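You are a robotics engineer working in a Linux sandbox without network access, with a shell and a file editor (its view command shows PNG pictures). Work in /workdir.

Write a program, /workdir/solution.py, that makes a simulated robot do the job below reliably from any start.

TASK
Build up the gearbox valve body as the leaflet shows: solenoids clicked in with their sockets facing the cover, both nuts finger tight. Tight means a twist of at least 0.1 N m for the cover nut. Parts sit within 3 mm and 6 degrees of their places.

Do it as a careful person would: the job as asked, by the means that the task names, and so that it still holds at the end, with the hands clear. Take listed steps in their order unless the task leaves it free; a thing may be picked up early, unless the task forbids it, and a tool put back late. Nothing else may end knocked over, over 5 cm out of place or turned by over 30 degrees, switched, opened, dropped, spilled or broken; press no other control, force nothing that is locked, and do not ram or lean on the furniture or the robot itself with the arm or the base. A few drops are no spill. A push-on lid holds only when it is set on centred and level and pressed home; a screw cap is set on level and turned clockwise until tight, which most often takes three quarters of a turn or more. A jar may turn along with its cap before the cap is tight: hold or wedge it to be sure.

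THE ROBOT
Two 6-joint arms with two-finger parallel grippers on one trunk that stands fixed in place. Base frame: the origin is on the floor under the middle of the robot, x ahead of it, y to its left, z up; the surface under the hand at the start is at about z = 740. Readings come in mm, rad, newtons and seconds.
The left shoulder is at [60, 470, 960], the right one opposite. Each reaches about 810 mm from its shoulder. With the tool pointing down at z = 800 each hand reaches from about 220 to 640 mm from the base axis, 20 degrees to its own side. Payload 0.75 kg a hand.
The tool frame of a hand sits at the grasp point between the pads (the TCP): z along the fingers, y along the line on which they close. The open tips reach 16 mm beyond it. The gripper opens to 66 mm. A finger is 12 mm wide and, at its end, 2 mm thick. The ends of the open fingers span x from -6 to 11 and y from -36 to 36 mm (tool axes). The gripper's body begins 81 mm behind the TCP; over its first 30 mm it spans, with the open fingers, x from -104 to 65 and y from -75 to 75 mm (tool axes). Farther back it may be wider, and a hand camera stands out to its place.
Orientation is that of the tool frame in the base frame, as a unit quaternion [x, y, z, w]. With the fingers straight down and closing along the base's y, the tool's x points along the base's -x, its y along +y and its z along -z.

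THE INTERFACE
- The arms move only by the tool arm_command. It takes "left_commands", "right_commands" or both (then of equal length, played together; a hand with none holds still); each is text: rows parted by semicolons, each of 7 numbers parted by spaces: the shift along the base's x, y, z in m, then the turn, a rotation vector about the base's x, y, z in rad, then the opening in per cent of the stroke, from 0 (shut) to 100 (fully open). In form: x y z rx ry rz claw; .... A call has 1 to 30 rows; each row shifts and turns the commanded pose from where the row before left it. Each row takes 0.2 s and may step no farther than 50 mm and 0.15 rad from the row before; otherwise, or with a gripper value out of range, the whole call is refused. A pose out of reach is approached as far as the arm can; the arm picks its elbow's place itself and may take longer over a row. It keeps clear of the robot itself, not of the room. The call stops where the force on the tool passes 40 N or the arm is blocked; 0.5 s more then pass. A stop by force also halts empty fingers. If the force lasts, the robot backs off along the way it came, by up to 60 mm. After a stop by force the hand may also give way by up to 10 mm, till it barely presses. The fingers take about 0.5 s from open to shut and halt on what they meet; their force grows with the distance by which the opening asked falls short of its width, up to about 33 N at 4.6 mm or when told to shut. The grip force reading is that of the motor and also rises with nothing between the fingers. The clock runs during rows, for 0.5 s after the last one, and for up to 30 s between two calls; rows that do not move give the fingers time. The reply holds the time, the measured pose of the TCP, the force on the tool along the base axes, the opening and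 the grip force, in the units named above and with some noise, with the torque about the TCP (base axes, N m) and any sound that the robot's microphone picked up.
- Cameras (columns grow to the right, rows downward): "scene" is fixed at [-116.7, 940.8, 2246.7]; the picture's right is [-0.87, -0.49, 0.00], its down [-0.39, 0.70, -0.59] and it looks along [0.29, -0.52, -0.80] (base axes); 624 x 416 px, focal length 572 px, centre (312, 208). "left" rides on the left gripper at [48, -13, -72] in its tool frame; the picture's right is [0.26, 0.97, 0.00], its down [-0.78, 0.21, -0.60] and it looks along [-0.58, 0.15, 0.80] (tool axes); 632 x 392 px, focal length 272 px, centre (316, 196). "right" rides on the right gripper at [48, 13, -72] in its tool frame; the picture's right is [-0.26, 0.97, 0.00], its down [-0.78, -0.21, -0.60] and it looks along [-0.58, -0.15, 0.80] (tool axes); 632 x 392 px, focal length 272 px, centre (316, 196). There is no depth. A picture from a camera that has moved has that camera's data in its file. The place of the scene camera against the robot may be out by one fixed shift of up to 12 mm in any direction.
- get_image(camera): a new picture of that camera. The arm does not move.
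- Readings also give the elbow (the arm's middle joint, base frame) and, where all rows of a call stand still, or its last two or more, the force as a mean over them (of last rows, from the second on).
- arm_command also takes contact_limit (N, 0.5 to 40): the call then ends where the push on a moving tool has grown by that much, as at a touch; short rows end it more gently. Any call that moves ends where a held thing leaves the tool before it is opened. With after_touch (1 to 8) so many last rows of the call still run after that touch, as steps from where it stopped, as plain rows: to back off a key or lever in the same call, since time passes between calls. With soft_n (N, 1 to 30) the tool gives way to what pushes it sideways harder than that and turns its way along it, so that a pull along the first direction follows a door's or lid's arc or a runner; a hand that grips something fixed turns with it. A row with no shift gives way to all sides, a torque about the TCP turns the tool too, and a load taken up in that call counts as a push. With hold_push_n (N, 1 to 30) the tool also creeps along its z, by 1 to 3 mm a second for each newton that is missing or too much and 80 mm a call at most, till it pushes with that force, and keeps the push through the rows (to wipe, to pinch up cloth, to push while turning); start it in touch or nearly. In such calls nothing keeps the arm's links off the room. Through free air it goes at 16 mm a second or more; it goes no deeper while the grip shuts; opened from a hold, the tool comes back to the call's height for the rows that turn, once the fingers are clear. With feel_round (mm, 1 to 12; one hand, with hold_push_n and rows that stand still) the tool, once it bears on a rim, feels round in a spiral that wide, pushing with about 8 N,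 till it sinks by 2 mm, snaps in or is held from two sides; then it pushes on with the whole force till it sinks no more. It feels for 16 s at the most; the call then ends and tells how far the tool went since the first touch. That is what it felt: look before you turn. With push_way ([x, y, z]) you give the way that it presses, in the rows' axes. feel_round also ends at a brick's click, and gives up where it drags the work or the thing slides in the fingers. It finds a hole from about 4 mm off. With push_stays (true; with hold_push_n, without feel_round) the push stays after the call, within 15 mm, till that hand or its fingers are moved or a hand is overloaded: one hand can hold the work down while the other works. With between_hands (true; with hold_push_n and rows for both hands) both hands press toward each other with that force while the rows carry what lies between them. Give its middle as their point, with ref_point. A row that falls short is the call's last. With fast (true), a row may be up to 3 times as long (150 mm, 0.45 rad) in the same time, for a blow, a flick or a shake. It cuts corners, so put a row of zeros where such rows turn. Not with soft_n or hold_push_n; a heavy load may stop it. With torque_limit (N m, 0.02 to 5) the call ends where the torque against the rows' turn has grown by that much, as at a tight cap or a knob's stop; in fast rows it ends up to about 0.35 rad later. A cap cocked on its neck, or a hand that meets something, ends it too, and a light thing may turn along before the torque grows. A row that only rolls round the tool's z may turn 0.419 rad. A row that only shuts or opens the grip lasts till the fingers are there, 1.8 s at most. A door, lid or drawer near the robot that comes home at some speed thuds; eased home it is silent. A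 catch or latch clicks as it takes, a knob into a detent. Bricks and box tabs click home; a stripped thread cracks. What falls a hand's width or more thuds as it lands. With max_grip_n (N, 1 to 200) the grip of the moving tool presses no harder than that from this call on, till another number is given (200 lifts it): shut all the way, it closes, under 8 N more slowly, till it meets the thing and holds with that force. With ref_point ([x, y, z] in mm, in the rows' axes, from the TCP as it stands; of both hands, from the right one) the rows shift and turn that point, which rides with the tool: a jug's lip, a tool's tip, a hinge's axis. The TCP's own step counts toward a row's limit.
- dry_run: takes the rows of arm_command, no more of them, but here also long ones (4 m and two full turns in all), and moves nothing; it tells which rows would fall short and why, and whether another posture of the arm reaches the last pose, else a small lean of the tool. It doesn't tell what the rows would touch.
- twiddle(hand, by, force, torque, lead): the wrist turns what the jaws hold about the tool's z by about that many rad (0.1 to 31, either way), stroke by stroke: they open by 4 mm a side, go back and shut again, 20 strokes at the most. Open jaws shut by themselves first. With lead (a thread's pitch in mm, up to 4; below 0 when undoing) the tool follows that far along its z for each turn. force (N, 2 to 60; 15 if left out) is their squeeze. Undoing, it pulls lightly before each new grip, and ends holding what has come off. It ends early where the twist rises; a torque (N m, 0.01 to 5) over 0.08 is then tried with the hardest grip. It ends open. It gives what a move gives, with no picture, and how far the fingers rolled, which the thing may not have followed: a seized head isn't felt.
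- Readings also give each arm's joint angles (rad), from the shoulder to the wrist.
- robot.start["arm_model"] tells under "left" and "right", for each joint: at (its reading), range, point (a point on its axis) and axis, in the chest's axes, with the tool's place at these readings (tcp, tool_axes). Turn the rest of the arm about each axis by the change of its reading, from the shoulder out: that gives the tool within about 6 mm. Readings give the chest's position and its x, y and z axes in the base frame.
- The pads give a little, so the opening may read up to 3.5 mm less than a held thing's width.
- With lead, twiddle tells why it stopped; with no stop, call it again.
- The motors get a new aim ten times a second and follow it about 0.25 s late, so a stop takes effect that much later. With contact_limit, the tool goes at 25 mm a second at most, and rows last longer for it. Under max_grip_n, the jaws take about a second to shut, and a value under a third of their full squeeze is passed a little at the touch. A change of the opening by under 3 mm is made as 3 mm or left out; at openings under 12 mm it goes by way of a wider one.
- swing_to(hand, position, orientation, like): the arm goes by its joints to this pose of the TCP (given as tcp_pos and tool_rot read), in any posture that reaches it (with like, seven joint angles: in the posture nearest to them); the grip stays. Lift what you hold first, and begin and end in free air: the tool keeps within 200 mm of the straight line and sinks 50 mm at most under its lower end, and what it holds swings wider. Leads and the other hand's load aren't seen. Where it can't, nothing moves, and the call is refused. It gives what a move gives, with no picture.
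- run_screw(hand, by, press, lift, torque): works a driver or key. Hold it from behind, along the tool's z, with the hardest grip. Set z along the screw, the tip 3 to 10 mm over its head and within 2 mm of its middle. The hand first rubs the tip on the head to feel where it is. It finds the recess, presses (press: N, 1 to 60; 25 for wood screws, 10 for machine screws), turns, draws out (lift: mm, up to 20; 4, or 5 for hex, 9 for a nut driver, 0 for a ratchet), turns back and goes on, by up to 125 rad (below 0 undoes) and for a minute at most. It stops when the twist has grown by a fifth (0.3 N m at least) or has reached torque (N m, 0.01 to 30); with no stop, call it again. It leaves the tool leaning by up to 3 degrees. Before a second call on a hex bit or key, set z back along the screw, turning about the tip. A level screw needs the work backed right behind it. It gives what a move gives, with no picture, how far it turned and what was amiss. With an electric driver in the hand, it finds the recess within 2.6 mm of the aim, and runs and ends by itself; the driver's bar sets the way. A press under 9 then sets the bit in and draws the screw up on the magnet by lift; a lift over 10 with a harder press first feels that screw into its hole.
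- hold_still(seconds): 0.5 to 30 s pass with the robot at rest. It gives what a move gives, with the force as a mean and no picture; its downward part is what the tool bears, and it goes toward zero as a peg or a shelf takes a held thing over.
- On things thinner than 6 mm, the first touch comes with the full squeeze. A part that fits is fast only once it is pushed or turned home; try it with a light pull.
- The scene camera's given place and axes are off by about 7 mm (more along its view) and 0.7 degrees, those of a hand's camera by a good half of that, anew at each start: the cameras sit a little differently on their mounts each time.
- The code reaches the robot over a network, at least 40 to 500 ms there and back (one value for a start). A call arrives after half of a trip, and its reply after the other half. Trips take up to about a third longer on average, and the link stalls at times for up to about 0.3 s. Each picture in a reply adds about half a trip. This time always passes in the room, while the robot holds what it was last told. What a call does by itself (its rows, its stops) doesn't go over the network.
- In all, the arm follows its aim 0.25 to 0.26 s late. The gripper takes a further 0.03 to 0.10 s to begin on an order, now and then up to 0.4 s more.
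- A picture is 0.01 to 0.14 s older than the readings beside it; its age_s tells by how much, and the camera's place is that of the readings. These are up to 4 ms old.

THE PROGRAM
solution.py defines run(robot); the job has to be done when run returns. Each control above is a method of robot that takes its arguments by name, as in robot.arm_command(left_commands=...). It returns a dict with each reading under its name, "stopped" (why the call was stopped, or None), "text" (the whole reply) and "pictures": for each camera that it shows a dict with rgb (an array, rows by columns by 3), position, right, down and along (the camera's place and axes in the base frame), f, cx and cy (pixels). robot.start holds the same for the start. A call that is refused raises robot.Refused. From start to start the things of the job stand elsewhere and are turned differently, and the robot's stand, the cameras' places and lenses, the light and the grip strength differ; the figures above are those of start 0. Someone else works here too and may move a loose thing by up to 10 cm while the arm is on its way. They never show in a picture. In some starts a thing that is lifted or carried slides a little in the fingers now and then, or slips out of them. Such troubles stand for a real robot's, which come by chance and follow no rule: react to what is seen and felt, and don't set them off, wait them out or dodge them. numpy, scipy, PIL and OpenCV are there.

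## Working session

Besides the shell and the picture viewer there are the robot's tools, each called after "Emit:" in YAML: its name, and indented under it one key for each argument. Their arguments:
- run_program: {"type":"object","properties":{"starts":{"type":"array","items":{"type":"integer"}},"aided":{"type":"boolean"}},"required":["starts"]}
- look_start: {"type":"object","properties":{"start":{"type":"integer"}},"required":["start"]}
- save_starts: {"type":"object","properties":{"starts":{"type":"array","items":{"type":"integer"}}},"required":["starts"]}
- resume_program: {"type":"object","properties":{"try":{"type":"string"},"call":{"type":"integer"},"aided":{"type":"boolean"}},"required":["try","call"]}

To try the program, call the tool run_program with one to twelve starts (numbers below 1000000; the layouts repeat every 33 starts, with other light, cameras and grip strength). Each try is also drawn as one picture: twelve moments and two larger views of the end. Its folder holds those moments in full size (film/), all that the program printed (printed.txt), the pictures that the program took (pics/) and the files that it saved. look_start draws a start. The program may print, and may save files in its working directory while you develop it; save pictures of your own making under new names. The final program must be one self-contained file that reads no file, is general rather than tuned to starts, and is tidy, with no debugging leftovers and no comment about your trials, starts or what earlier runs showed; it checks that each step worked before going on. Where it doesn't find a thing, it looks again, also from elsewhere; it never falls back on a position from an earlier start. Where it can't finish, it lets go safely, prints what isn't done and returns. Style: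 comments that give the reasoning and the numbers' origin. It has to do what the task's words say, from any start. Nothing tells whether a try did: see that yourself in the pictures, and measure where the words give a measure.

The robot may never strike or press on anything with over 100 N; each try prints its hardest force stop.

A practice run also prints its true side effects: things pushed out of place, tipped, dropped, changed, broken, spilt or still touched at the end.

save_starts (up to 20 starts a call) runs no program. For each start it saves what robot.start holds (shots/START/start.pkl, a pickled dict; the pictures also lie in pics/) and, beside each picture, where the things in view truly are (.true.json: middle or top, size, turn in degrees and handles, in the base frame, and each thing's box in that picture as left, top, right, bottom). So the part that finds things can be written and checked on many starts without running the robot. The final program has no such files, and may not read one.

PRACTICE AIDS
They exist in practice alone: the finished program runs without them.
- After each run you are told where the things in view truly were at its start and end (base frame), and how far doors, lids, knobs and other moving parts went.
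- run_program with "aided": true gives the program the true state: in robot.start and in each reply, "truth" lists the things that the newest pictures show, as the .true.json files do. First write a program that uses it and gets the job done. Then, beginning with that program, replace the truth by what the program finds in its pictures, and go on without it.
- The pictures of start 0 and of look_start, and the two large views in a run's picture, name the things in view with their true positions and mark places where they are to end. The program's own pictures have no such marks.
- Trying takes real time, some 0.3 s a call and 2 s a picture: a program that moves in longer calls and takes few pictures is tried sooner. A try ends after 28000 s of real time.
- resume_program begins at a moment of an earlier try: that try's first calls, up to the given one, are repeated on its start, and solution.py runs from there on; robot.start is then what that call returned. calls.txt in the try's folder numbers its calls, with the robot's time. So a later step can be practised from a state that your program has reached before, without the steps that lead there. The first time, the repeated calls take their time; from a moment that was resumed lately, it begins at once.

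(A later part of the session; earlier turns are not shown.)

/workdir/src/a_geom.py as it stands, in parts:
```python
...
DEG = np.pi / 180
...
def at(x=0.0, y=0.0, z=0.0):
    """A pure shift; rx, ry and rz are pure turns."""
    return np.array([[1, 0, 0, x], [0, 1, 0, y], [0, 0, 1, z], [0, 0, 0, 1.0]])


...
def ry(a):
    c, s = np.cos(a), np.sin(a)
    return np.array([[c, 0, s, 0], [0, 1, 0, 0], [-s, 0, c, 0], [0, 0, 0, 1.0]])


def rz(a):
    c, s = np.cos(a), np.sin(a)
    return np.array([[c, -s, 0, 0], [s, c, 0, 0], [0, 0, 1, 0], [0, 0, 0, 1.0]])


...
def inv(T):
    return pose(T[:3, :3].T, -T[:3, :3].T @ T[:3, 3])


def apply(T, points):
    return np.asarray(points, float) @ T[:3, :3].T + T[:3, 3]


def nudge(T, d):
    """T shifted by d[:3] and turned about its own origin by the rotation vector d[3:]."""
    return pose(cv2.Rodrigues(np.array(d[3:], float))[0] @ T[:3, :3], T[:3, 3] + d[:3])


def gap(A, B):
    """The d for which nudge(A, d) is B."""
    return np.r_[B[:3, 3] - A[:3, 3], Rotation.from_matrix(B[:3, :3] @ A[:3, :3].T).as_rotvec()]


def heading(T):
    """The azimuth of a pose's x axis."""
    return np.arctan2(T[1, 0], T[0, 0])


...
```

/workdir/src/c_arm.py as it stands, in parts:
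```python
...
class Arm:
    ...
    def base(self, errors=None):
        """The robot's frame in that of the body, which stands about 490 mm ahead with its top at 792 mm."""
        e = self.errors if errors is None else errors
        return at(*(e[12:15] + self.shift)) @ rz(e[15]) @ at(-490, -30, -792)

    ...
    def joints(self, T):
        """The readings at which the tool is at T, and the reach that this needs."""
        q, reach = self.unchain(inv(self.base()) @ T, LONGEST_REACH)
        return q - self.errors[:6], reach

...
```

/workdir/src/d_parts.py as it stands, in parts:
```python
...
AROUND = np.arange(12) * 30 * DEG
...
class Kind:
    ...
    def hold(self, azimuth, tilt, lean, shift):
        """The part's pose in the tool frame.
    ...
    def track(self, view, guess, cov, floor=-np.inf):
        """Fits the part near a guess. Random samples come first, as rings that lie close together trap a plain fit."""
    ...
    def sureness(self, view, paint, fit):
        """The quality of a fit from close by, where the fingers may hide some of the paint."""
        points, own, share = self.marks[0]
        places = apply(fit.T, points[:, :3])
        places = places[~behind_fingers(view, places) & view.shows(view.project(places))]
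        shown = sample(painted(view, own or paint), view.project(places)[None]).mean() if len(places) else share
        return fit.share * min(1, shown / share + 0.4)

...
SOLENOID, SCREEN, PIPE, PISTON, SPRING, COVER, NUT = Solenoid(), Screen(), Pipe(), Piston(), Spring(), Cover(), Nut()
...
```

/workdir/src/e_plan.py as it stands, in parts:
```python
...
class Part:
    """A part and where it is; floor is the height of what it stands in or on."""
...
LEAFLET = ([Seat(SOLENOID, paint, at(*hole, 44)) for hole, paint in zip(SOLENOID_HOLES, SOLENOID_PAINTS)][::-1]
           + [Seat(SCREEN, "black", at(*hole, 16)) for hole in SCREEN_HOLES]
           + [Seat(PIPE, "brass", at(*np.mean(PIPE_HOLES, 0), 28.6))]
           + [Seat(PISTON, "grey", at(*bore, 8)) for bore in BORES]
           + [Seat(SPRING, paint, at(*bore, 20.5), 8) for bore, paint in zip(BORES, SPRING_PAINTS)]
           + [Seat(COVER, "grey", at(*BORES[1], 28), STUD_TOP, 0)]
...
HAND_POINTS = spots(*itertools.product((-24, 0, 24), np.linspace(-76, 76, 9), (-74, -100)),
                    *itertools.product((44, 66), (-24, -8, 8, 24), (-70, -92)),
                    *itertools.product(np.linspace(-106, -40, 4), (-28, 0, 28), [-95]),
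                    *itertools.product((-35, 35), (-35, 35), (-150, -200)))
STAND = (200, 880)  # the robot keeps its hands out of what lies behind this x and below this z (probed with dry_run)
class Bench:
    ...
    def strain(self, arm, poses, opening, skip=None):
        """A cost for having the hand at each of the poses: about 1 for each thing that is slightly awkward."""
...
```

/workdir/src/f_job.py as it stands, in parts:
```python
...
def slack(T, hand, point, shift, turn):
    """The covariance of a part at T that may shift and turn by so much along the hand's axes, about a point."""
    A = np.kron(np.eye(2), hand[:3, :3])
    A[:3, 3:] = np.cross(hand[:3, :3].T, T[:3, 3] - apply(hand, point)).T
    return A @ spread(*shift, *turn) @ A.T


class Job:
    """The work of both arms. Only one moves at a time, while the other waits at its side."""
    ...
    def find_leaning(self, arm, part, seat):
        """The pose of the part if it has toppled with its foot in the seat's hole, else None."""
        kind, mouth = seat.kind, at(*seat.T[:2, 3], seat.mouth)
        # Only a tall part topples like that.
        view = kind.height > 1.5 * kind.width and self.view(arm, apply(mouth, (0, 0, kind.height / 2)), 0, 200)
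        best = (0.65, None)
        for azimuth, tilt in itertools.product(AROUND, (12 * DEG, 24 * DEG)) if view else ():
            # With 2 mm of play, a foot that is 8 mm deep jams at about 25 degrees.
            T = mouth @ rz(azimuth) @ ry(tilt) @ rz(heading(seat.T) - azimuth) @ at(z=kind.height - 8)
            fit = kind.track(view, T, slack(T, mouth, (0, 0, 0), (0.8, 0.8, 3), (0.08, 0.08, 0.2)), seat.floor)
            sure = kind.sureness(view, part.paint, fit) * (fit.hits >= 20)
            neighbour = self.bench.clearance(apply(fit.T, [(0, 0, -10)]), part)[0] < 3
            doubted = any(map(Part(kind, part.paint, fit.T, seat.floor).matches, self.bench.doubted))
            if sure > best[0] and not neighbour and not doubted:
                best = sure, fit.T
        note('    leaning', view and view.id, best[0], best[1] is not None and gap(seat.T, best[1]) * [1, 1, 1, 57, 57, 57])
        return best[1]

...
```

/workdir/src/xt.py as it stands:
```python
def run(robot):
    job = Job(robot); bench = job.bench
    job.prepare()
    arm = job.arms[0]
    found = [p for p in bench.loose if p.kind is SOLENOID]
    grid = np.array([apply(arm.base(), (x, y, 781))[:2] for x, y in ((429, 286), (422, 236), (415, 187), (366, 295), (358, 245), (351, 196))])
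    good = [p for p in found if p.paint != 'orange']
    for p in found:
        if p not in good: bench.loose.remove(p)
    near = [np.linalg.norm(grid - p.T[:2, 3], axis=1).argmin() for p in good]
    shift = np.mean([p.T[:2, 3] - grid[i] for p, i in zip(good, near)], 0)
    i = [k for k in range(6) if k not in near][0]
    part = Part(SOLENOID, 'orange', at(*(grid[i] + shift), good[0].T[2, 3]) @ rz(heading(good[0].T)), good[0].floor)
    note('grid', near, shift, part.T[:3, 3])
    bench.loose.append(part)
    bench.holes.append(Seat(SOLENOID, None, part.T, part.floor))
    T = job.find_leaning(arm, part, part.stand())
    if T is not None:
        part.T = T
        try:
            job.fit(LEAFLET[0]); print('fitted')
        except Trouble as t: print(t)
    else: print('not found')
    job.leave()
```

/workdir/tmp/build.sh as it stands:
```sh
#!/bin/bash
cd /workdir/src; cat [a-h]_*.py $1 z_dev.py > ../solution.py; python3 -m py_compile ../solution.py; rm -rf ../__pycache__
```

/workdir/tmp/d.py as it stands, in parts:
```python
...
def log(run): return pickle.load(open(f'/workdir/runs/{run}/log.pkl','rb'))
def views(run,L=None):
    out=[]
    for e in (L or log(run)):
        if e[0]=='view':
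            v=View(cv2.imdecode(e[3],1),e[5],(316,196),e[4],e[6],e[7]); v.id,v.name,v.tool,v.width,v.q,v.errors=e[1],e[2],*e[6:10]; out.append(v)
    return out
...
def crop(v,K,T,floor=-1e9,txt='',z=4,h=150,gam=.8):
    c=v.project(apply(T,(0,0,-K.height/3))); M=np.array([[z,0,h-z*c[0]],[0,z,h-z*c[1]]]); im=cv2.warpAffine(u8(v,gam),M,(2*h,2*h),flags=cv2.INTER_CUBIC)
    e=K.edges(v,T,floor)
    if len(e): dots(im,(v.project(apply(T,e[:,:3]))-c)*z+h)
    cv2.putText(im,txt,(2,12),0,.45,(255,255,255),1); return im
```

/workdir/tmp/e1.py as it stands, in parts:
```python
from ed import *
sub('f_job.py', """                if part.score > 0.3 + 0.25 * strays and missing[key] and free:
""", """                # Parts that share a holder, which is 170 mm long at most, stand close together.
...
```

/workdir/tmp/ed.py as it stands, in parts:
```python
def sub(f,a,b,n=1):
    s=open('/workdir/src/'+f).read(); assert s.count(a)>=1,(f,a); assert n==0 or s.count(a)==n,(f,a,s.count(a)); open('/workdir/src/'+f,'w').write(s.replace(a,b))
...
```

```bash
cd /workdir; cat runs/039_start85/notes.txt | cut -c1-260; ls runs/039_start85 runs/039_start85/pics | tail -12; cat tmp/q5.py; cat src/d_parts.py
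```

```text
left 8 [-0.    2.36 -3.7   6.82 -1.83 41.09  1.66 -1.63 -6.79  1.67  6.36  5.62 -2.29 50.08  0.17  0.63]
search left [('cov', 'gre', 0, 1.71, True), ('sol', 'blu', 0, 1.37, True), ('sol', 'blu', 0, 1.34, True), ('sol', 'gre', 0, 0.91, True), ('sol', 'yel', 0, 0.89, True), ('sol', 'yel', 0, 0.44, True)] 1
search left [('cov', 'gre', 0, 2.62, True), ('sol', 'blu', 0, 2.3, True), ('sol', 'blu', 0, 1.82, True), ('sol', 'yel', 0, 1.2, True), ('sol', 'gre', 0, 0.91, True), ('sol', 'yel', 0, 0.9, True)] 1
search left [('cov', 'gre', 0, 3.6, True), ('sol', 'blu', 0, 3.5, True), ('sol', 'blu', 0, 3.24, True), ('sol', 'gre', 0, 2.3, True), ('sol', 'yel', 0, 2.06, True), ('sol', 'yel', 0, 1.78, True)] 1
search left [('cov', 'gre', 0, 5.26, True), ('sol', 'blu', 0, 4.76, True), ('sol', 'blu', 0, 4.53, True), ('sol', 'gre', 0, 3.26, True), ('sol', 'yel', 0, 2.92, True), ('sol', 'yel', 0, 2.22, True)] 1
search left [('cov', 'gre', 0, 5.77, True), ('sol', 'blu', 0, 4.76, True), ('sol', 'blu', 0, 4.53, True), ('sol', 'gre', 0, 3.26, True), ('sol', 'yel', 0, 2.92, True), ('sol', 'yel', 0, 2.22, True)] 1
search left [('cov', 'gre', 0, 6.62, True), ('sol', 'blu', 0, 5.57, True), ('sol', 'blu', 0, 5.44, True), ('sol', 'gre', 0, 4.24, True), ('sol', 'yel', 0, 3.71, True), ('sol', 'yel', 0, 2.61, True)] 1
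right 8 [  0.     6.37   0.9  -15.36 -24.29  -5.73  -2.68   0.06   1.53   4.32   5.65  -4.86  -7.57  53.56   3.36   4.  ]
search right [('nut', 'bra', 0, 1.78, True), ('pis', 'gre', 0, 1.69, True), ('pis', 'gre', 0, 1.63, True), ('pip', 'bra', 0, 1.47, True), ('scr', 'bla', 0, 1.45, True), ('scr', 'bla', 0, 1.34, True), ('spr', 'red', 0, 1.18, True), ('pis', 'gre', 0, 1.14, True)
grid [np.int64(0), np.int64(1), np.int64(2), np.int64(4), np.int64(5)] [ 3.64 -0.97] [-122.81  314.03   21.24]
    leaning 122 0.65 False
cpu 80.24
231_right.json
231_right.png
233_right.json
233_right.png
236_right.json
236_right.png
238_right.json
238_right.png
240_right.json
240_right.png
243_left.json
243_left.png
from d import *
run=sys.argv[1]; ids=list(map(int,sys.argv[2:]))
V=[v for v in views(run,[e for e in log(run) if e[0]=='view' and e[1] in ids])]
ims=[lab(u8(v,.8),v.id) for v in V]
if len(ims)%2: ims.append(0*ims[0])
cv2.imwrite('a.png',np.vstack([np.hstack(ims[i:i+2]) for i in range(0,len(ims),2)])[...,::-1])


# ---------------------------------------------------------------- the parts
# Each part has its origin in the middle of its top and z up. Sizes are fitted to hand camera pictures.

# Hue range (degrees), least and most saturation, least and most brightness against the wood's, all with the body
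# taken as neutral grey. The wood itself has a hue of 32 and a saturation of 0.42.
PAINTS = {"orange": (10, 28, 0.6, 1, 0.3, 9), "yellow": (44, 62, 0.62, 1, 0.6, 9), "green": (110, 150, 0.35, 1, 0.2, 9),
          "blue": (205, 235, 0.45, 1, 0.2, 9), "red": (-20, 13, 0.33, 1, 0.25, 9),
          "purple": (245, 295, 0.25, 1, 0.2, 9), "brass": (35, 54, 0.5, 1, 0.2, 9),
          "mesh": (34, 48, 0.42, 1, 0.15, 0.62), "grey": (0, 360, 0, 0.22, 0.6, 9), "white": (0, 360, 0, 0.22, 0.8, 9),
          "black": (0, 360, 0, 0.16, 0.22, 0.6), "dark": (0, 360, 0, 1, 0, 0.55)}
# Sections of a finger: z, least and most x (tool axes), thickness. Read from side views by the other hand.
FINGER = np.array([[-74, -22, 22, 24], [-48, -26, 28, 27], [-33, -21, 20, 22],
                   [-9, -9.5, 14.6, 13], [16.3, -0.4, 9.4, 2.5]])
TILTS = np.arange(0, 56, 5) * DEG  # of the hand; tipped farther, the camera would meet the bench
AROUND = np.arange(12) * 30 * DEG
ACROSS, ALONG = AROUND[::6], AROUND[3::6]  # azimuths at which the fingers close across and along the x axis


def painted(view, paint):
    """The mask of the pixels that show a paint."""
    if paint not in view.masks:
        hue, saturation, value = cv2.split(cv2.cvtColor(cv2.GaussianBlur(view.rgb, (0, 0), 0.6), cv2.COLOR_RGB2HSV))
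        wood = (abs(hue - 32) < 5) & (abs(saturation - 0.42) < 0.08)
        value = value / (np.median(value[wood]) if wood.sum() > 3000 else np.percentile(value, 75))
        h0, h1, s0, s1, v0, v1 = PAINTS[paint]
        view.masks[paint] = (((hue - h0) % 360 <= h1 - h0) & (saturation >= s0) & (saturation <= s1)
                             & (value >= v0) & (value <= v1)).astype(np.float32)
    return view.masks[paint]


def post(x, y, radius, bottom, top, half=(0, 0)):
    """A solid: an upright cylinder, which half draws out to a block with round corners."""
    return (x, y, *half, radius, bottom, top)


def distances(points, solids):
    """How far each point lies outside the nearest of the solids (below zero inside)."""
    solids, p = np.asarray(solids, float), points[..., None, :]
    d = abs(p[..., :2] - solids[:, :2]) - solids[:, 2:4]
    aside = np.linalg.norm(np.maximum(d, 0), axis=-1) + np.minimum(d.max(-1), 0) - solids[:, 4]
    above = np.maximum(p[..., 2] - solids[:, 6], solids[:, 5] - p[..., 2])
    return np.where((aside > 0) & (above > 0), np.hypot(aside, above), np.maximum(aside, above)).min(-1)


def finger_section(z):
    return [np.interp(z, FINGER[:, 0], FINGER[:, k]) for k in (1, 2, 3)]


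def behind_fingers(view, places):
    """Which of the places the fingers hide."""
    p, eye = apply(inv(view.tool), places), apply(inv(view.tool), view.T[:3, 3])
    z = np.arange(-50.0, 16.4, 2.0)
    u = (z - eye[2]) / np.maximum(p[:, 2:] - eye[2], 1e-6)
    x, y = (eye[k] + u * (p[:, k:k + 1] - eye[k]) for k in (0, 1))
    low, high, thick = finger_section(z)
    inner = view.width / 2 + 0.1 * (16.3 - z)  # the fingers' edges are bevelled more and more away from the tips
    outer = view.width / 2 + thick + 0.5
    return ((u < 1) & (x > low - 1) & (x < high + 1) & (abs(y) > inner) & (abs(y) < outer)).any(1)


def ring(z, radius, count=None, y=0.0):
    return circle(0, y, z, radius, count or int(12 + 1.6 * radius))


def rim(eye, z, radius, face=0):
    """What shows of a ring on a cylinder: all on an end (1 top, -1 bottom) that faces the eye, else the near side."""
    edges = ring(z, radius)
    near = edges[:, :2] @ eye[:2] > radius * (1.5 * radius + 0.2 * np.hypot(*eye[:2]))
    return edges if face * (eye[2] - z) > 0 else edges[near]


def flanks(eye, path, radius):
    """The two silhouettes of a tube along a path of places and directions."""
    side = np.c_[radius * unit(np.cross(path[:, 3:], eye - path[:, :3])), np.zeros((len(path), 3))]
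    return np.vstack([path + side, path - side])


def barrel(eye, radius, top, bottom):
    """The silhouettes of an upright cylinder, with a point for each 2.5 mm that they seem long."""
    count = int(1 + (top - bottom) / 2.5 * np.sqrt(1 - unit(eye)[2] ** 2))
    return flanks(eye, line((0, 0, top), (0, 0, bottom), count), radius)


def polygon(corners, z, count):
    return np.vstack([line((*a, z), (*b, z), count) for a, b in zip(corners, corners[1:])])


def spots(*points):
    return np.array(points, float)


class Kind:
    """What the parts of one sort share, and how they are found in pictures.

    outline(eye) lists their edges. marks are (points, paint, share): so many of the points show that paint (None:
    the part's own), or with a share below zero do not show it. period is the turn that leaves a part looking the
    same (0 if it is round). stored is the height of its top at the start and floor that of what it stands in or on.
    The fingers come down with room to spare on each side, facing one of the azimuths, and take it where it is width
    wide, as far as depth below its top and pad along the tool's x; leans and shifts are the ways that the grip may
    vary. It is pushed home with push newtons, if need be by fingertips span apart. side names the arm on whose side
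    it is stored, and stands tells whether it can stand on the bench. fallen lists its other ways to lie (see Fallen).
    """

    period, floor, azimuths, leans, shifts, pad, room, side = 0.0, TABLE, [0.0], [0.0], [0.0], 4.3, 6.0, "right"
    push, span, fallen, inner, stands = 15.0, 4.0, (), np.eye(4), True

    def __init__(self):
        self.upright = self
        self.name, self.solids = type(self).__name__.lower(), np.array(self.solids, float)
        self.grips = np.array(list(itertools.product(self.azimuths, TILTS, self.leans, self.shifts)))
        self.size = (abs(self.solids[:, :2]) + self.solids[:, 2:4] + self.solids[:, 4:5]).max()
        self.height, self.radius = -self.solids[:, 5].min(), self.solids[:, 4].max()
        self.points = np.vstack([circle(x + i * dx, y + j * dy, z, radius, 24)[:, :3]
                                 for x, y, dx, dy, radius, *ends in self.solids
                                 for i, j, z in itertools.product((-1, 1), (-1, 1), ends)])

    def turns(self):
        """The turns that make no difference to the part; a nut turns to suit the pads."""
        return np.arange(0, 2 * np.pi - 0.01, self.period if self.period >= np.pi else 15 * DEG)

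    def hold(self, azimuth, tilt, lean, shift):
        """The part's pose in the tool frame.

        Its axis crosses the pads 5 mm behind the tips, so at any tilt it leaves them near their lowest corner.
        """
        T = pointing(azimuth, tilt, lean) @ at(-self.pad, 0, -15 if lean else -11.4)
        half = self.width / 2 + self.room
        tips = apply(T, list(itertools.product((-0.4, 9.4), (-half, half), [16.3])))[:, 2]
        depth = min(self.depth + 30 * abs(lean), self.height - 2)
        return inv(at(shift * np.cos(azimuth), shift * np.sin(azimuth), -depth - tips.min()) @ T)

    def edges(self, view, T, floor):
        """The edge points that neither the part itself, the floor round it nor the fingers hide."""
        eye = apply(inv(T), view.T[:3, 3])
        edges = np.vstack(self.outline(eye))
        rays = edges[:, None, :3] + unit(eye - edges[:, :3])[:, None] * np.arange(3, 40, 4.0)[:, None]
        places = apply(T, edges[:, :3])
        free = distances(rays, self.solids).min(1) > -1.5
        return edges[free & (places[:, 2] > floor) & ~behind_fingers(view, places)]

    def likeness(self, view, paint, R, places, count=None):
        """How well the paints match (0 to 1) for a part that is turned by R, at each of the places."""
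        score = np.ones(len(places))
        for points, own, share in self.marks[:count]:
            live = np.flatnonzero(score > 0.3)
            for some in np.array_split(live, len(live) // 30000 + 1) if len(live) else []:
                uv = view.project(places[some, None] + points[:, :3] @ R.T)
                shown = np.nan_to_num(sample(painted(view, own or paint), uv)).mean(1)
                score[some] *= np.minimum(1, shown / share if share > 0 else (shown - 1) / share)
        return score

    def contrast(self, view, T, floor, R, places, blur):
        """How clearly the outline shows (0 to 1) at each of many poses near T, given by their turns and places."""
        edges = self.edges(view, T, floor)
        if len(edges) < 6:
            return np.zeros(len(places))
        normal = blur * edge_normals(view, T, edges)[2]
        uv = view.project(places[:, None] + edges[:, :3] @ np.swapaxes(R, -1, -2))
        step = np.nan_to_num(np.linalg.norm(sample(view.rgb, uv + normal) - sample(view.rgb, uv - normal), axis=2))
        return (step / (step + 30)).mean(1)

    def track(self, view, guess, cov, floor=-np.inf):
        """Fits the part near a guess. Random samples come first, as rings that lie close together trap a plain fit."""
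        root, rng, best = np.linalg.cholesky(cov), np.random.default_rng(0), np.zeros(6)
        for scale, blur in ((1.0, 2.0), (0.35, 1.2)):
            samples = np.vstack([best, best + scale * rng.normal(size=(400, 6))])
            d = samples @ root.T
            R = Rotation.from_rotvec(d[:, 3:]).as_matrix() @ guess[:3, :3]
            score = self.contrast(view, nudge(guess, d[0]), floor, R, guess[:3, 3] + d[:, :3], blur)
            best = samples[(score - 0.002 * (samples ** 2).sum(1)).argmax()]
        return Fit(view, view.rgb, lambda T: self.edges(view, T, floor), lambda slope, level: slope > 6,
                   guess, cov, (3, 2, 2), nudge(guess, root @ best))

    def sureness(self, view, paint, fit):
        """The quality of a fit from close by, where the fingers may hide some of the paint."""
        points, own, share = self.marks[0]
        places = apply(fit.T, points[:, :3])
        places = places[~behind_fingers(view, places) & view.shows(view.project(places))]
        shown = sample(painted(view, own or paint), view.project(places)[None]).mean() if len(places) else share
        return fit.share * min(1, shown / share + 0.4)

    def find(self, view, paint, top, floor, clearance=None):
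        """Fits of the parts whose tops are at this height; with clearance, only where something lies under them."""
        xs, ys = (np.arange(-300, 300, 2.0) + middle for middle in view.T[:2, 3] + [130, 0])
        places = np.stack(np.meshgrid(xs, ys, [top]), -1).reshape(-1, 3)
        # Beyond 420 mm a nut is less than nine pixels wide.
        places = places[view.shows(view.project(places)) & (np.linalg.norm(places - view.T[:3, 3], axis=1) < 420)]
        # The first mark looks the same at any turn, so it can weed out places before turns are tried.
        places = places[self.likeness(view, paint, np.eye(3), places, 1) > 0.5]
        if clearance:
            places = places[clearance(places + [0, 0, floor - top - 1]) < 0]
        turns = [rz(a) for a in (np.arange(0, self.period, min(0.25, 5 / self.size)) if self.period else [0.0])]
        scores = np.array([self.likeness(view, paint, R[:3, :3], places) for R in turns])
        fits = []
        while scores.size and scores.max() > 0.55 and len(fits) < 10:
            peak = places[scores.max(0).argmax()]
            near, options = np.linalg.norm(places - peak, axis=1) < self.size + 12, []
            for R, score in zip(turns, scores):
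                live = np.flatnonzero(near & (score > 0.4))
                if len(live):
                    value = self.contrast(view, at(*peak) @ R, floor, R[:3, :3], places[live], 1.5)
                    value = value * np.sqrt(score[live])
                    options.append((value.max(), at(*places[live[value.argmax()]]) @ R))
            guess = max(options, key=lambda option: option[0])[1]
            turn = 3 / self.size if self.period else 0.01
            fit = self.track(view, guess, spread(2, 2, 1.2, 0.005, 0.005, turn), floor)
            # A finger would pass for a dark mark.
            hidden = any(behind_fingers(view, apply(fit.T, points[:, :3])).any()
                         for points, own, _ in self.marks if own == "dark")
            fit.quality = 0 if hidden else fit.share * self.likeness(view, paint, fit.T[:3, :3], fit.T[None, :3, 3])[0]
            fits.append(fit)
            covered = near & (np.linalg.norm(places - guess[:3, 3], axis=1) < self.size + 12)
            scores[:, covered | (places == peak).all(1)] = 0
        return fits


class Solenoid(Kind):
    """The socket points along -x."""

    period, stored, floor = 2 * np.pi, TABLE + 74, TABLE + 30
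    width, depth, azimuths = 28, 18, np.arange(-20, 21, 5) * DEG  # turned farther, a pad meets the socket
    side, push, span, stands = "left", 28.0, 8.0, False
    solids = [post(0, 0, 14, -44, 0), post(0, 0, 8, -66, 0), post(-14, 0, 1, -18, 0, (7.6, 6.6))]
    marks = [(ring(0, 10, 12), None, 0.95), (spots((-19, 5, 0), (-19, -5, 0), (-15, 0, 0)), None, 0.95),
             (np.vstack([ring(0, 17, 12)[[0, 1, 2, 3, 9, 10, 11], :3],
                         spots((-19, 12, 0), (-19, -12, 0), (-26, 0, 0))]), None, -0.75)]

    def outline(self, eye):
        """The cap with its socket, the brass can under it, and the stem with two black seals."""
        top = ring(0, 12.6, 44)
        edges = [top[top[:, 0] > -9.5], polygon([(-13, 7.7), (-23, 7.7), (-23, -7.7), (-13, -7.7)], 0.5, 5),
                 barrel(eye, 13.7, -2, -42), rim(eye, -26.7, 13.7), rim(eye, -42.4, 13.5),
                 barrel(eye, 7.8, -46, -64), rim(eye, -65.6, 7.5)]
        edges += [rim(eye, z, 8) for z in (-50.7, -58.6, -60.5)]
        if eye[0] < -35:  # the black face of the socket shows
            edges += [line((-23.2, -5, z), (-23.2, 5, z), 5) for z in (-3, -14)]
            edges += [line((-23.2, y, -4), (-23.2, y, -13), 4) for y in (-5.9, 5.9)]
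        return edges


class Screen(Kind):
    """A black cap on a tube of brass mesh."""

    stored, floor, width, depth = TABLE + 46, TABLE + 18, 14, 14
    solids = [post(0, 0, 7, -40, 0)]
    marks = [(ring(0, 4, 8), None, 0.95), (ring(-19, 5, 16), "mesh", 0.25), (ring(-19, 14, 16), "mesh", -0.85)]

    def outline(self, eye):
        return [rim(eye, -1.1, 6.85, 1), barrel(eye, 6.95, -1, -38), rim(eye, -13.4, 6.9),
                rim(eye, -34.3, 6.9), rim(eye, -38.8, 6.85, -1)]


class Pipe(Kind):
    """A bow with its feet 44 mm apart along y."""

    period, stored, floor, width, depth, azimuths = np.pi, TABLE + 59, TABLE + 18, 10, 11.5, [np.pi / 2]
    push, span, stands = 12.0, 14.0, False
    solids = [post(0, 0, 5, -10, 0, (0, 22)), post(0, -22, 5, -53, 0), post(0, 22, 5, -53, 0)]
    marks = [(ring(-5, 2, 6), None, 0.3),
             (spots(*itertools.product((-2, 2), range(-14, 15, 4), [-5]),
                    *itertools.product((-2, 2), (-22, 22), (-13, -20, -27))), None, 0.7),
             (spots(*itertools.product((-9, 9), (-10, 0, 10), [-5]), (0, 33, -5), (0, -33, -5)), None, -0.8)]

    def outline(self, eye):
        a = (np.arange(5) + 0.5) * np.pi / 10
        bend = np.stack([0 * a, 10.5 + 11.5 * np.cos(a), -16.5 + 11.5 * np.sin(a), 0 * a, -np.sin(a), np.cos(a)], 1)
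        half = np.vstack([line((0, 22, -52), (0, 22, -16.5), 12), bend, line((0, 10.5, -5), (0, 0, -5), 4)])
        feet = [ring(-53, 5, 16, y) for y in (-22, 22)]
        return ([flanks(eye, np.vstack([half, half * [1, -1, 1, 1, -1, 1]]), 4.9)]
                + [foot[np.cross(foot[:, 3:], [0, 0, 1]) @ unit(eye - foot[0, :3]) > 0.2] for foot in feet])


class Piston(Kind):
    """A cup, open at the top, with a black seal near its foot."""

    stored, width, depth, shifts = TABLE + 24, 30, 13, [0.0, -6.0, -12.0]
    span = 23.5  # on its rim
    solids = [post(0, 0, 15, -24, 0)]
    marks = [(ring(0, 13, 16), None, 0.95), (ring(0, 18, 16), None, -0.9)]

    def outline(self, eye):
        return ([rim(eye, 0, 15, 1), ring(0, 11.1), barrel(eye, 15, -1, -23), rim(eye, -17.2, 15), rim(eye, -20.3, 15)]
                + [rim(eye, -23.8, 14.9, -1)] * int(eye[2] < 20))


class Spring(Kind):
    """It stands loose in its piston, so it needs hardly any push."""

    stored, floor, width, depth = TABLE + 38, TABLE + 18, 18, 15
    push, span = 3.0, 13.0
    solids = [post(0, 0, 9, -32, 0)]
    marks = [(ring(0, 7.5, 12), None, 0.85), (ring(0, 12, 12), None, -0.7), (ring(-10, 7.5, 12), None, 0.5)]

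    def outline(self, eye):
        return [rim(eye, -0.3, 8.5, 1), ring(-0.3, 6.7), barrel(eye, 8.8, -1, -31), rim(eye, -31.5, 8.7, -1)]


class Cover(Kind):
    """It lies along y, with a hole for a stud near each end and three bosses on its top."""

    period, stored, width, depth, azimuths = np.pi, TABLE + 28, 44, 20, [np.pi / 2]
    # Far out, only a hand that leans across it and takes it near one end gets there.
    leans, shifts, room = np.arange(-24, 25, 6) * DEG, [0.0, -30.0, -60.0], 9.0
    side, span = "left", 12.0
    solids = [post(0, 0, 4, -28, 0, (18, 86))]
    marks = [(ring(0, 10, 6), None, 0.9), (spots(*itertools.product((-17, 17), range(-84, 85, 24), [0])), None, 0.95),
             (spots(*itertools.product((-27, 27), (-70, 0, 70), [0]), (0, 95, 0), (0, -95, 0)), None, -0.8),
             (spots((0, 78, 0), (0, -78, 0)), None, -0.6)]

    def outline(self, eye):
        return ([line((x, -82, 0), (x, 82, 0), 36) for x in (-22, 22)]
                + [line((-15, y, 0), (15, y, 0), 10) for y in (-90, 90)]
                + [ring(0, 3.9, 20, y) for y in (-78, 78)] + [ring(1.3, 15.2, 20, y) for y in (-40, 0, 40)])


class Nut(Kind):
    """Two of its flats face along y."""

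    period, stored, width, depth = np.pi / 3, TABLE + 13, 13, 9.5
    pad = 0.0  # it has to sit on the wrist's axis to be screwed on
    solids = [post(0, 0, 7.5, -13, 0), post(0, 0, 8.5, -13, -11)]
    marks = [(ring(0, 5.6, 12), None, 0.7), (ring(0, 1.8, 6), "dark", 0.7), (ring(0, 13, 12), None, -0.7)]

    def outline(self, eye):
        corners = [(7.5 * np.cos(a), 7.5 * np.sin(a)) for a in np.arange(7) * np.pi / 3]
        slope = unit(eye)[2]
        if slope > 0.3:
            return [ring(0, 4.2, 24), polygon(corners, 0, 3), rim(eye, -12.8, 8.45)]
        side = [flanks(eye, line((0, 0, -0.5), (0, 0, -10), 8), 7.1), rim(eye, 0, 7.1),
                rim(eye, -10.5, 8), rim(eye, -13, 8.45, -int(slope < -0.3))]
        return side[3 * int(slope < -0.8):] + [ring(-13, 4.2, 24)] * int(slope < -0.3)


class Fallen(Kind):
    """A part that stands on its head or lies along x. inner is its own frame in this one.

    grasps are (x, y, azimuths, width, firm); only from a firm one can it be set upright, the others just move it.
    """

    def __init__(self, kind, marks, attitude, grasps=None):
        points = apply(attitude, kind.points)
        middle, (length, breadth, height) = (points.max(0) + points.min(0)) / 2, np.ptp(points, axis=0).round(2)
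        if attitude[2, 2] < -0.5:
            self.solids, self.grasps = [post(0, 0, kind.radius, -height, 0)], [(0, 0, AROUND, breadth, True)]
        else:
            self.solids, self.period = [post(0, 0, 1, -height, 0, (length / 2 - 1, breadth / 2 - 1))], 2 * np.pi
            # Taken askew, it swings as the pads close.
            self.grasps = grasps or [(0, 0, ACROSS, breadth, True), (0, 0, ALONG, length, True),
                                     (0, 0, AROUND, np.hypot(length, breadth), False)]
        self.inner, self.marks, self.depth = at(z=-height / 2) @ at(*-middle) @ attitude, marks, height / 2 + 8
        super().__init__()
        self.upright, self.name = kind, kind.name
        kind.fallen += (self,)

    def edges(self, view, T, floor):
        edges = self.upright.edges(view, T @ self.inner, floor)
        return np.c_[apply(self.inner, edges[:, :3]), edges[:, 3:] @ self.inner[:3, :3].T]


def back(radius, places, y=0.0):
    """Points along the upper side of a cylinder that lies along x."""
    return spots(*((x, y + radius * np.sin(a), radius * (np.cos(a) - 1)) for x in places for a in (-0.4, 0, 0.4)))


SOLENOID, SCREEN, PIPE, PISTON, SPRING, COVER, NUT = Solenoid(), Screen(), Pipe(), Piston(), Spring(), Cover(), Nut()
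Fallen(PISTON, [(np.vstack([ring(0, 12, 12), ring(0, 6, 6)]), None, 0.95), PISTON.marks[1]], rx(np.pi))
Fallen(PISTON, [(ring(0, 2.5, 6), None, 0.6), (back(15, [-6.7]), "dark", 0.5),
                (back(15, (-2, 2, 6, 10)), None, 0.7)], ry(np.pi / 2))
Fallen(NUT, [(ring(0, 6.4, 12), None, 0.8), *NUT.marks[1:]], rx(np.pi))
Fallen(NUT, [(ring(-2, 2.5, 6), None, 0.8), (back(7, (-5, -1, 3)), None, 0.8),
             (ring(-8, 14, 12), None, -0.7)], ry(97 * DEG))
Fallen(SPRING, [(ring(-2, 3, 6), None, 0.5), (back(8, range(-14, 15, 4)), None, 0.7),
                (ring(-9, 22, 12), None, -0.7)], ry(np.pi / 2))
Fallen(SCREEN, [(ring(-1, 2.5, 6), "brass", 0.5), (back(7, (10, 14, 18)), None, 0.7),
                (back(7, (-10, -5, 0, 4)), "brass", 0.5)], ry(np.pi / 2))
Fallen(PIPE, [(ring(-4, 23.5, 24), None, 0.4),
              (np.vstack([back(5, (-22, -12, -2, 8), y) for y in (-22, 22)]), None, 0.6),
              (spots(*itertools.product((-24, -10, 4), (-8, 8), [-6])), None, -0.8)], ry(np.pi / 2),
       [(5, 0, ACROSS, 54, True), (-10, -22, ACROSS, 10, False), (-10, 22, ACROSS, 10, False),
        (21.5, 0, ALONG, 10, False)])
# A solenoid rolls until its socket rests on the bench, 17 degrees below the level.
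# It is taken by cap and socket, or by its stem.
for way in (-1, 1):
    Fallen(SOLENOID, [(ring(-2, 2.5, 6), "brass", 0.5), (back(14, (11, 17, 23, 29), 4.9 * way), None, 0.9),
                      (spots(*itertools.product((19, 24, 29), [-14 * way], [-12])), None, 0.9),
                      (spots(*itertools.product((19, 24, 29), [26 * way], [-14]),
                             *itertools.product((-8, -14), (-5, 0, 5), [-4])), None, -0.7)],
           ry(np.pi / 2) @ rz(107 * DEG * way), [(24, 0, ACROSS, 37.8, True), (-24, 4.9 * way, ACROSS, 16, False)])
```

```bash
cd /workdir/tmp; cat d.py; python3 -c "
import cv2
a=cv2.imread('../runs/039_start85/pics/243_left.png'); cv2.imwrite('a.png',cv2.resize(a,None,fx=2,fy=2,interpolation=cv2.INTER_CUBIC))"
```

```text
import sys,pickle,time,glob
for _f in sorted(glob.glob('/workdir/src/[a-h]_*.py')): exec(compile(open(_f).read(),_f,'exec'))
np.set_printoptions(suppress=True,linewidth=200,precision=2)
from v import grid,plot
def log(run): return pickle.load(open(f'/workdir/runs/{run}/log.pkl','rb'))
def views(run,L=None):
    out=[]
    for e in (L or log(run)):
        if e[0]=='view':
            v=View(cv2.imdecode(e[3],1),e[5],(316,196),e[4],e[6],e[7]); v.id,v.name,v.tool,v.width,v.q,v.errors=e[1],e[2],*e[6:10]; out.append(v)
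    return out
def u8(v,gam=1): return (255*(np.clip(v.rgb,0,255)/255)**gam).astype(np.uint8)
def lab(im,t): im=np.ascontiguousarray(im); cv2.putText(im,str(t),(4,im.shape[0]-6),0,.6,(0,255,0),2); return im
def dots(im,uv,s=1,c=(0,255,0)):
    for p in uv:
        if np.isfinite(p).all() and abs(p).max()<5000: cv2.circle(im,tuple(np.round(((p+.5)*s-.5)*8).astype(int)),6,c,-1,cv2.LINE_AA,3)
def balance(V):
    for name in ('left','right'):
        g=np.stack(np.meshgrid(np.arange(-15,35,5.),np.arange(-60,120,5.)),-1).reshape(-1,2); P=np.c_[g,0*g[:,0]]
        c=np.vstack([sample(v.rgb,v.project(P)[None])[0] for v in V[:16] if v.name==name]); c=c[np.isfinite(c[:,0])]; c=c[c.sum(1)>np.percentile(c.sum(1),50)]
        w=np.median(c/c.mean(1,keepdims=True),0).astype(np.float32)
        for v in V:
            if v.name==name: v.rgb=v.rgb/w
    return V
def crop(v,K,T,floor=-1e9,txt='',z=4,h=150,gam=.8):
    c=v.project(apply(T,(0,0,-K.height/3))); M=np.array([[z,0,h-z*c[0]],[0,z,h-z*c[1]]]); im=cv2.warpAffine(u8(v,gam),M,(2*h,2*h),flags=cv2.INTER_CUBIC)
    e=K.edges(v,T,floor)
    if len(e): dots(im,(v.project(apply(T,e[:,:3]))-c)*z+h)
    cv2.putText(im,txt,(2,12),0,.45,(255,255,255),1); return im
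```

View /workdir/tmp/a.png

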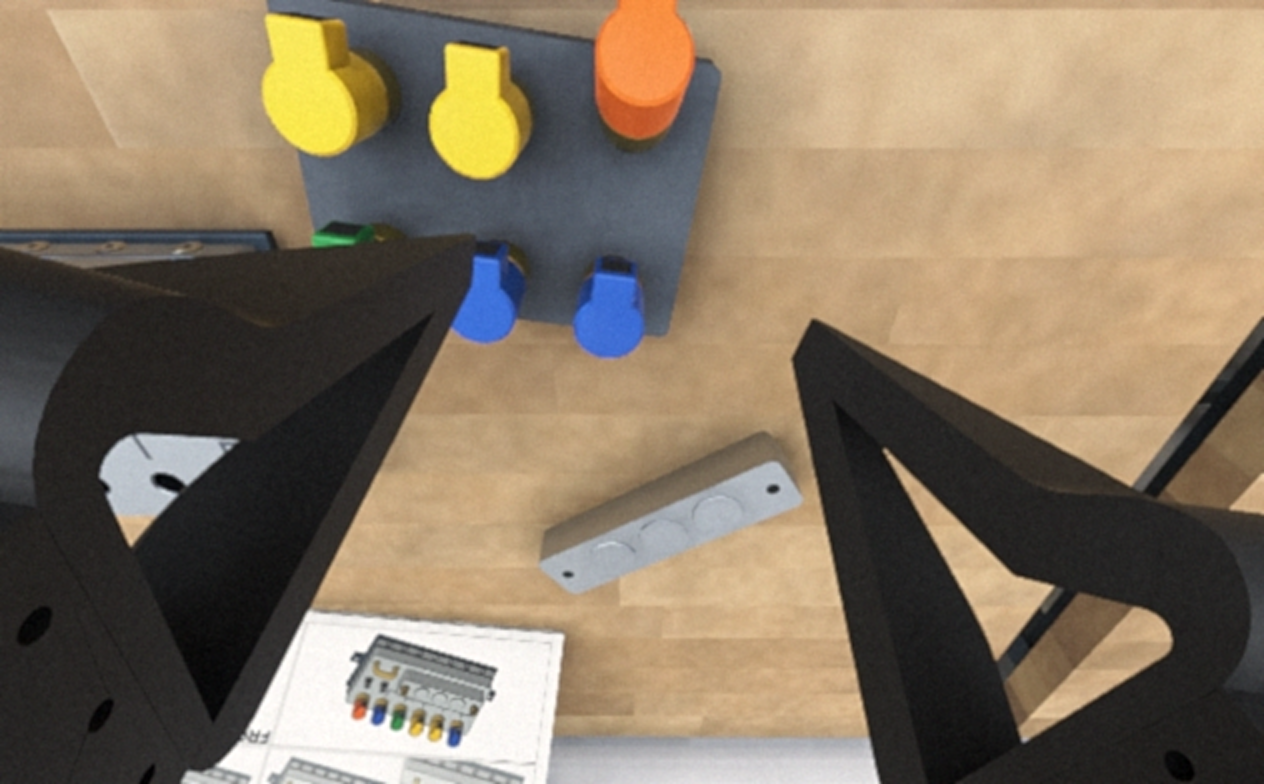

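```bash
cd /workdir/tmp; cat > l1.py <<'EOF'
from d import *
V=views('039_start85'); v=V[-1]
seatT=at(-122.81,314.03,21.24)@rz(-8*DEG); floor=SOLENOID.floor; mouth=at(*seatT[:2,3],floor); kind=SOLENOID
res=[]
for az,tilt in itertools.product(AROUND,(12*DEG,24*DEG)):
    T = mouth @ rz(az) @ ry(tilt) @ rz(heading(seatT) - az) @ at(z=kind.height - 8)
    fit = kind.track(v, T, slack(T, mouth, (0, 0, 0), (0.8, 0.8, 3), (0.08, 0.08, 0.2)), floor)
    s=kind.sureness(v,'orange',fit)
    res.append((s,az/DEG,tilt/DEG,fit.hits,fit.share,fit.T,T))
res.sort(key=lambda r:-r[0])
for r in res[:6]: print(np.round(r[:5],2),gap(seatT,r[5])*[1,1,1,57,57,57])
ims=[crop(v,kind,r[5],floor,'%.2f'%r[0],z=3) for r in res[:4]]+[crop(v,kind,r[6],floor,'guess',z=3) for r in res[:4]]
cv2.imwrite('a.png',np.vstack([np.hstack(ims[:4]),np.hstack(ims[4:])])[...,::-1])
EOF
python3 l1.py
```

```text
[  0.63 150.    12.    40.     0.63] [-20.23   1.73   8.9   -2.98 -18.4   13.79]
[  0.62 120.    12.    39.     0.62] [-20.53   1.77  10.38  -2.94 -17.45  21.72]
[  0.61 210.    24.    54.     0.61] [-28.77   3.65  13.1   -0.47 -27.45 -15.73]
[  0.61 180.    24.    49.     0.61] [-28.14   2.74   7.48  -2.62 -28.43   0.53]
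[  0.59 240.    12.    37.     0.59] [-20.65   1.76  10.93   0.09 -17.02 -28.66]
[  0.58 180.    12.    38.     0.58] [-20.16   1.71   8.52  -1.85 -18.97   2.97]
```

View /workdir/tmp/a.png

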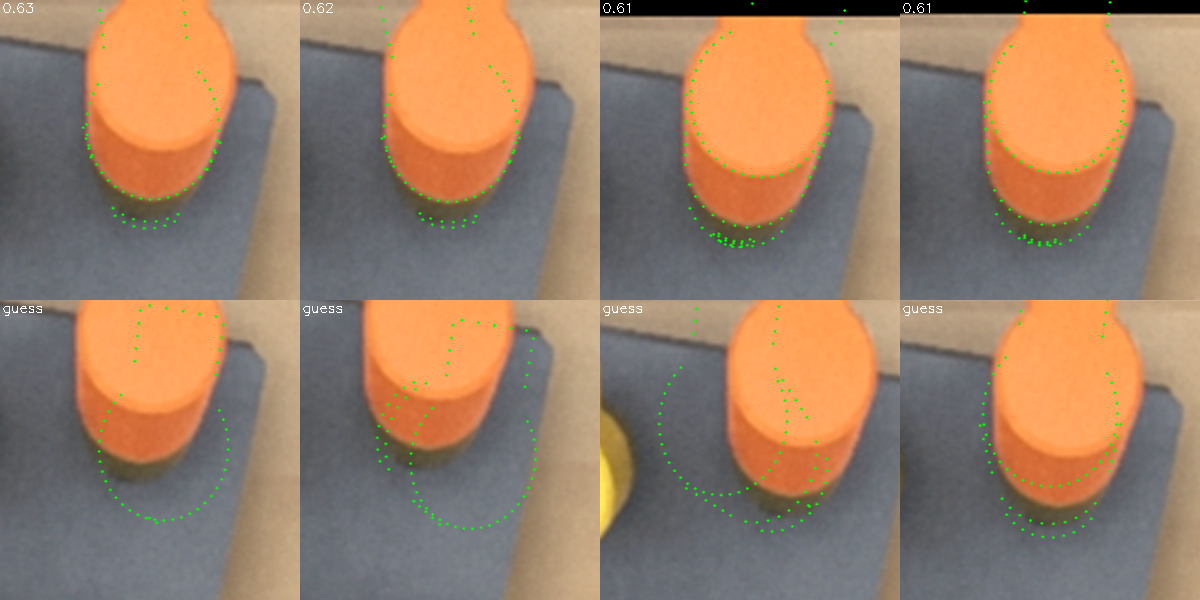

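```bash
cd /workdir/tmp; cat > e6.py <<'EOF'
from ed import *
sub('f_job.py', """        # Only a tall part topples like that.
        view = kind.height > 1.5 * kind.width and self.view(arm, apply(mouth, (0, 0, kind.height / 2)), 0, 200)
""", """        # Only a tall part topples like that. The picture has to take in a top that leans towards the robot.
        view = kind.height > 1.5 * kind.width and self.view(arm, apply(mouth, (-25, 0, kind.height - 15)), 0, 180)
""")
EOF
cat ed.py; python3 e6.py; cd ..; tmp/build.sh xt.py
```

```text
def sub(f,a,b,n=1):
    s=open('/workdir/src/'+f).read(); assert s.count(a)>=1,(f,a); assert n==0 or s.count(a)==n,(f,a,s.count(a)); open('/workdir/src/'+f,'w').write(s.replace(a,b))
def span(f,a,b,new):
    s=open('/workdir/src/'+f).read(); i=s.index(a); j=s.index(b,i) if b else len(s); open('/workdir/src/'+f,'w').write(s[:i]+new+s[j:])
```

Emit:
resume_program:
  try: "037_start85"
  call: 83

```text
start 85: the program ran to its end; ended at 1116 s after 562 calls; force stops 0; side effects: none; picture: runs/040_start85/film.png
truly, at the start (base frame, mm): accumulator piston middle [602.0, -217.0, 752.0], turned -113.0 degrees; coil spring middle [468.0, -286.0, 762.0], turned -72.0 degrees; accumulator piston middle [586.0, -296.0, 752.0], turned -121.0 degrees; coil spring middle [484.0, -334.0, 762.0], turned -72.0 degrees; accumulator piston middle [562.0, -371.0, 752.0], turned -112.0 degrees; coil spring middle [453.0, -239.0, 762.0], turned -72.0 degrees; oil screen middle [400.0, -240.0, 766.0], turned -72.0 degrees; oil screen middle [413.0, -278.0, 766.0], turned -72.0 degrees; feed pipe middle [434.0, -342.0, 772.0], turned -72.0 degrees; accumulator cover middle [613.0, 314.0, 755.0], turned -57.0 degrees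; shift solenoid middle [429.0, 286.0, 781.0], turned -98.0 degrees; shift solenoid middle [422.0, 236.0, 781.0], turned -98.0 degrees; shift solenoid middle [415.0, 187.0, 781.0], turned -98.0 degrees; shift solenoid middle [366.0, 295.0, 781.0], turned -98.0 degrees; shift solenoid middle [358.0, 245.0, 781.0], turned -98.0 degrees; shift solenoid middle [351.0, 196.0, 781.0], turned -98.0 degrees
truly, at the end (base frame, mm): accumulator piston middle [602.0, -217.0, 752.0], turned -113.0 degrees; coil spring middle [468.0, -286.0, 762.0], turned -72.0 degrees; accumulator piston middle [586.0, -296.0, 752.0], turned -121.0 degrees; coil spring middle [484.0, -334.0, 762.0], turned -72.0 degrees; accumulator piston middle [562.0, -371.0, 752.0], turned -112.0 degrees; coil spring middle [453.0, -239.0, 762.0], turned -72.0 degrees; oil screen middle [400.0, -240.0, 766.0], turned -72.0 degrees; oil screen middle [413.0, -278.0, 766.0], turned -72.0 degrees; feed pipe middle [434.0, -342.0, 772.0], turned -72.0 degrees; accumulator cover middle [613.0, 314.0, 755.0], turned -57.0 degrees; shift solenoid middle [429.0, 286.0, 781.0], turned -98.0 degrees; shift solenoid middle [422.0, 236.0, 781.0], turned -98.0 degrees; shift solenoid middle [415.0, 187.0, 781.0], turned -98.0 degrees; shift solenoid middle [352.0, 296.0, 792.0], turned -94.0 degrees; shift solenoid middle [358.0, 245.0, 781.0], turned -98.0 degrees; shift solenoid middle [351.0, 196.0, 781.0], turned -98.0 degrees
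none was found within reach
```

```bash
cd /workdir; sed -n '10,60p' runs/040_start85/notes.txt | cut -c1-200
```

```text
grid [np.int64(0), np.int64(1), np.int64(2), np.int64(4), np.int64(5)] [ 3.95 -0.65] [-122.67  314.31   21.44]
    leaning 122 0.71 [-28.78   2.05   7.56  -1.96 -28.36   1.54]
search left [] 1
search left [] 1
search left [] 1
search left [] 1
search left [] 1
search left [] 1
search right [] 1
search right [] 1
search right [] 1
search right [] 1
search right [] 1
search right [] 1
search left [] 1
search left [] 1
search left [] 1
search left [] 1
search left [] 1
search left [] 1
search right [] 1
search right [] 1
search right [] 1
search right [] 1
search right [] 1
search right [] 1
search left [] 1
search left [] 1
search left [] 1
search left [] 1
search left [] 1
search left [] 1
search right [] 1
search right [] 1
search right [] 1
search right [] 1
search right [] 1
search right [] 1
cpu 273.46
```

```bash
cd /workdir/tmp; cat > l2.py <<'EOF'
from d import *
def note(*a): pass
L=log('039_start85'); V=views('039_start85',L); v=V[-1]
class R: pass
r=R(); r.start=[e for e in L if e[0]=='call' and e[2]=='arm_command'][-1][4]
job=Job(r); arm=job.arms[0]; arm.errors=v.errors; job.arms[1].errors=[w for w in V if w.name=='right'][-1].errors
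seatT=at(-122.67,314.31,21.44)@rz(-8*DEG)
T=nudge(seatT,np.array([-28.78,2.05,7.56,-1.96/57,-28.36/57,1.54/57]))
part=Part(SOLENOID,'orange',T,SOLENOID.floor)
for tilt in np.arange(-30,21,5):
    H=T@inv(SOLENOID.hold(0,tilt*DEG,0,0)); q,reach=arm.joints(H)
    hand=apply(H,HAND_POINTS); st=(apply(inv(arm.base()), hand)[..., ::2] - STAND).max(-1).min()
    H2=seatT@inv(SOLENOID.hold(0,tilt*DEG,0,0))
    print(tilt,q,round(reach),round(st),job.bench.strain(arm,[H],40,part),job.bench.strain(arm,[H2],40,part), [job.bench.strain(arm,[s.T@inv(SOLENOID.hold(0,tilt*DEG,0,0))],34,part)[0].round(1) for s in LEAFLET[:6]])
EOF
python3 l2.py
```

```text
-30 [ 0.55  0.26  2.1  -0.03  0.82  0.42] 352 84 [0.04] [0.01] [np.float64(inf), np.float64(inf), np.float64(inf), np.float64(inf), np.float64(inf), np.float64(inf)]
-25 [ 0.57  0.22  2.17 -0.09  0.72  0.48] 336 76 [0.06] [0.01] [np.float64(inf), np.float64(inf), np.float64(inf), np.float64(inf), np.float64(inf), np.float64(inf)]
-20 [ 0.6   0.18  2.23 -0.17  0.62  0.58] 319 68 [0.26] [0.01] [np.float64(inf), np.float64(inf), np.float64(inf), np.float64(inf), np.float64(inf), np.float64(inf)]
-15 [ 0.63  0.16  2.29 -0.29  0.52  0.71] 303 60 [0.93] [0.01] [np.float64(inf), np.float64(inf), np.float64(inf), np.float64(inf), np.float64(inf), np.float64(inf)]
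-10 [ 0.66  0.13  2.35 -0.47  0.43  0.91] 287 53 [1.97] [0.02] [np.float64(inf), np.float64(inf), np.float64(inf), np.float64(inf), np.float64(inf), np.float64(inf)]
-5 [ 0.69  0.12  2.41 -0.75  0.37  1.2 ] 272 47 [3.11] [0.02] [np.float64(inf), np.float64(inf), np.float64(inf), np.float64(inf), np.float64(inf), np.float64(inf)]
0 [ 0.73  0.12  2.47 -1.11  0.34  1.59] 257 42 [3.86] [0.03] [np.float64(inf), np.float64(inf), np.float64(inf), np.float64(inf), np.float64(inf), np.float64(inf)]
5 [ 0.76  0.12  2.52 -1.48  0.37  1.99] 243 36 [3.76] [0.07] [np.float64(inf), np.float64(inf), np.float64(inf), np.float64(inf), np.float64(inf), np.float64(inf)]
10 [ 0.8   0.14  2.56 -1.78  0.44  2.32] 230 32 [3.02] [0.56] [np.float64(inf), np.float64(inf), np.float64(inf), np.float64(inf), np.float64(inf), np.float64(6.0)]
15 [ 0.84  0.17  2.6  -1.97  0.55  2.55] 218 25 [inf] [1.63] [np.float64(inf), np.float64(inf), np.float64(inf), np.float64(inf), np.float64(inf), np.float64(2.4)]
20 [ 0.89  0.21  2.64 -2.09  0.67  2.72] 208 13 [inf] [3.15] [np.float64(inf), np.float64(inf), np.float64(inf), np.float64(inf), np.float64(inf), np.float64(0.5)]
```

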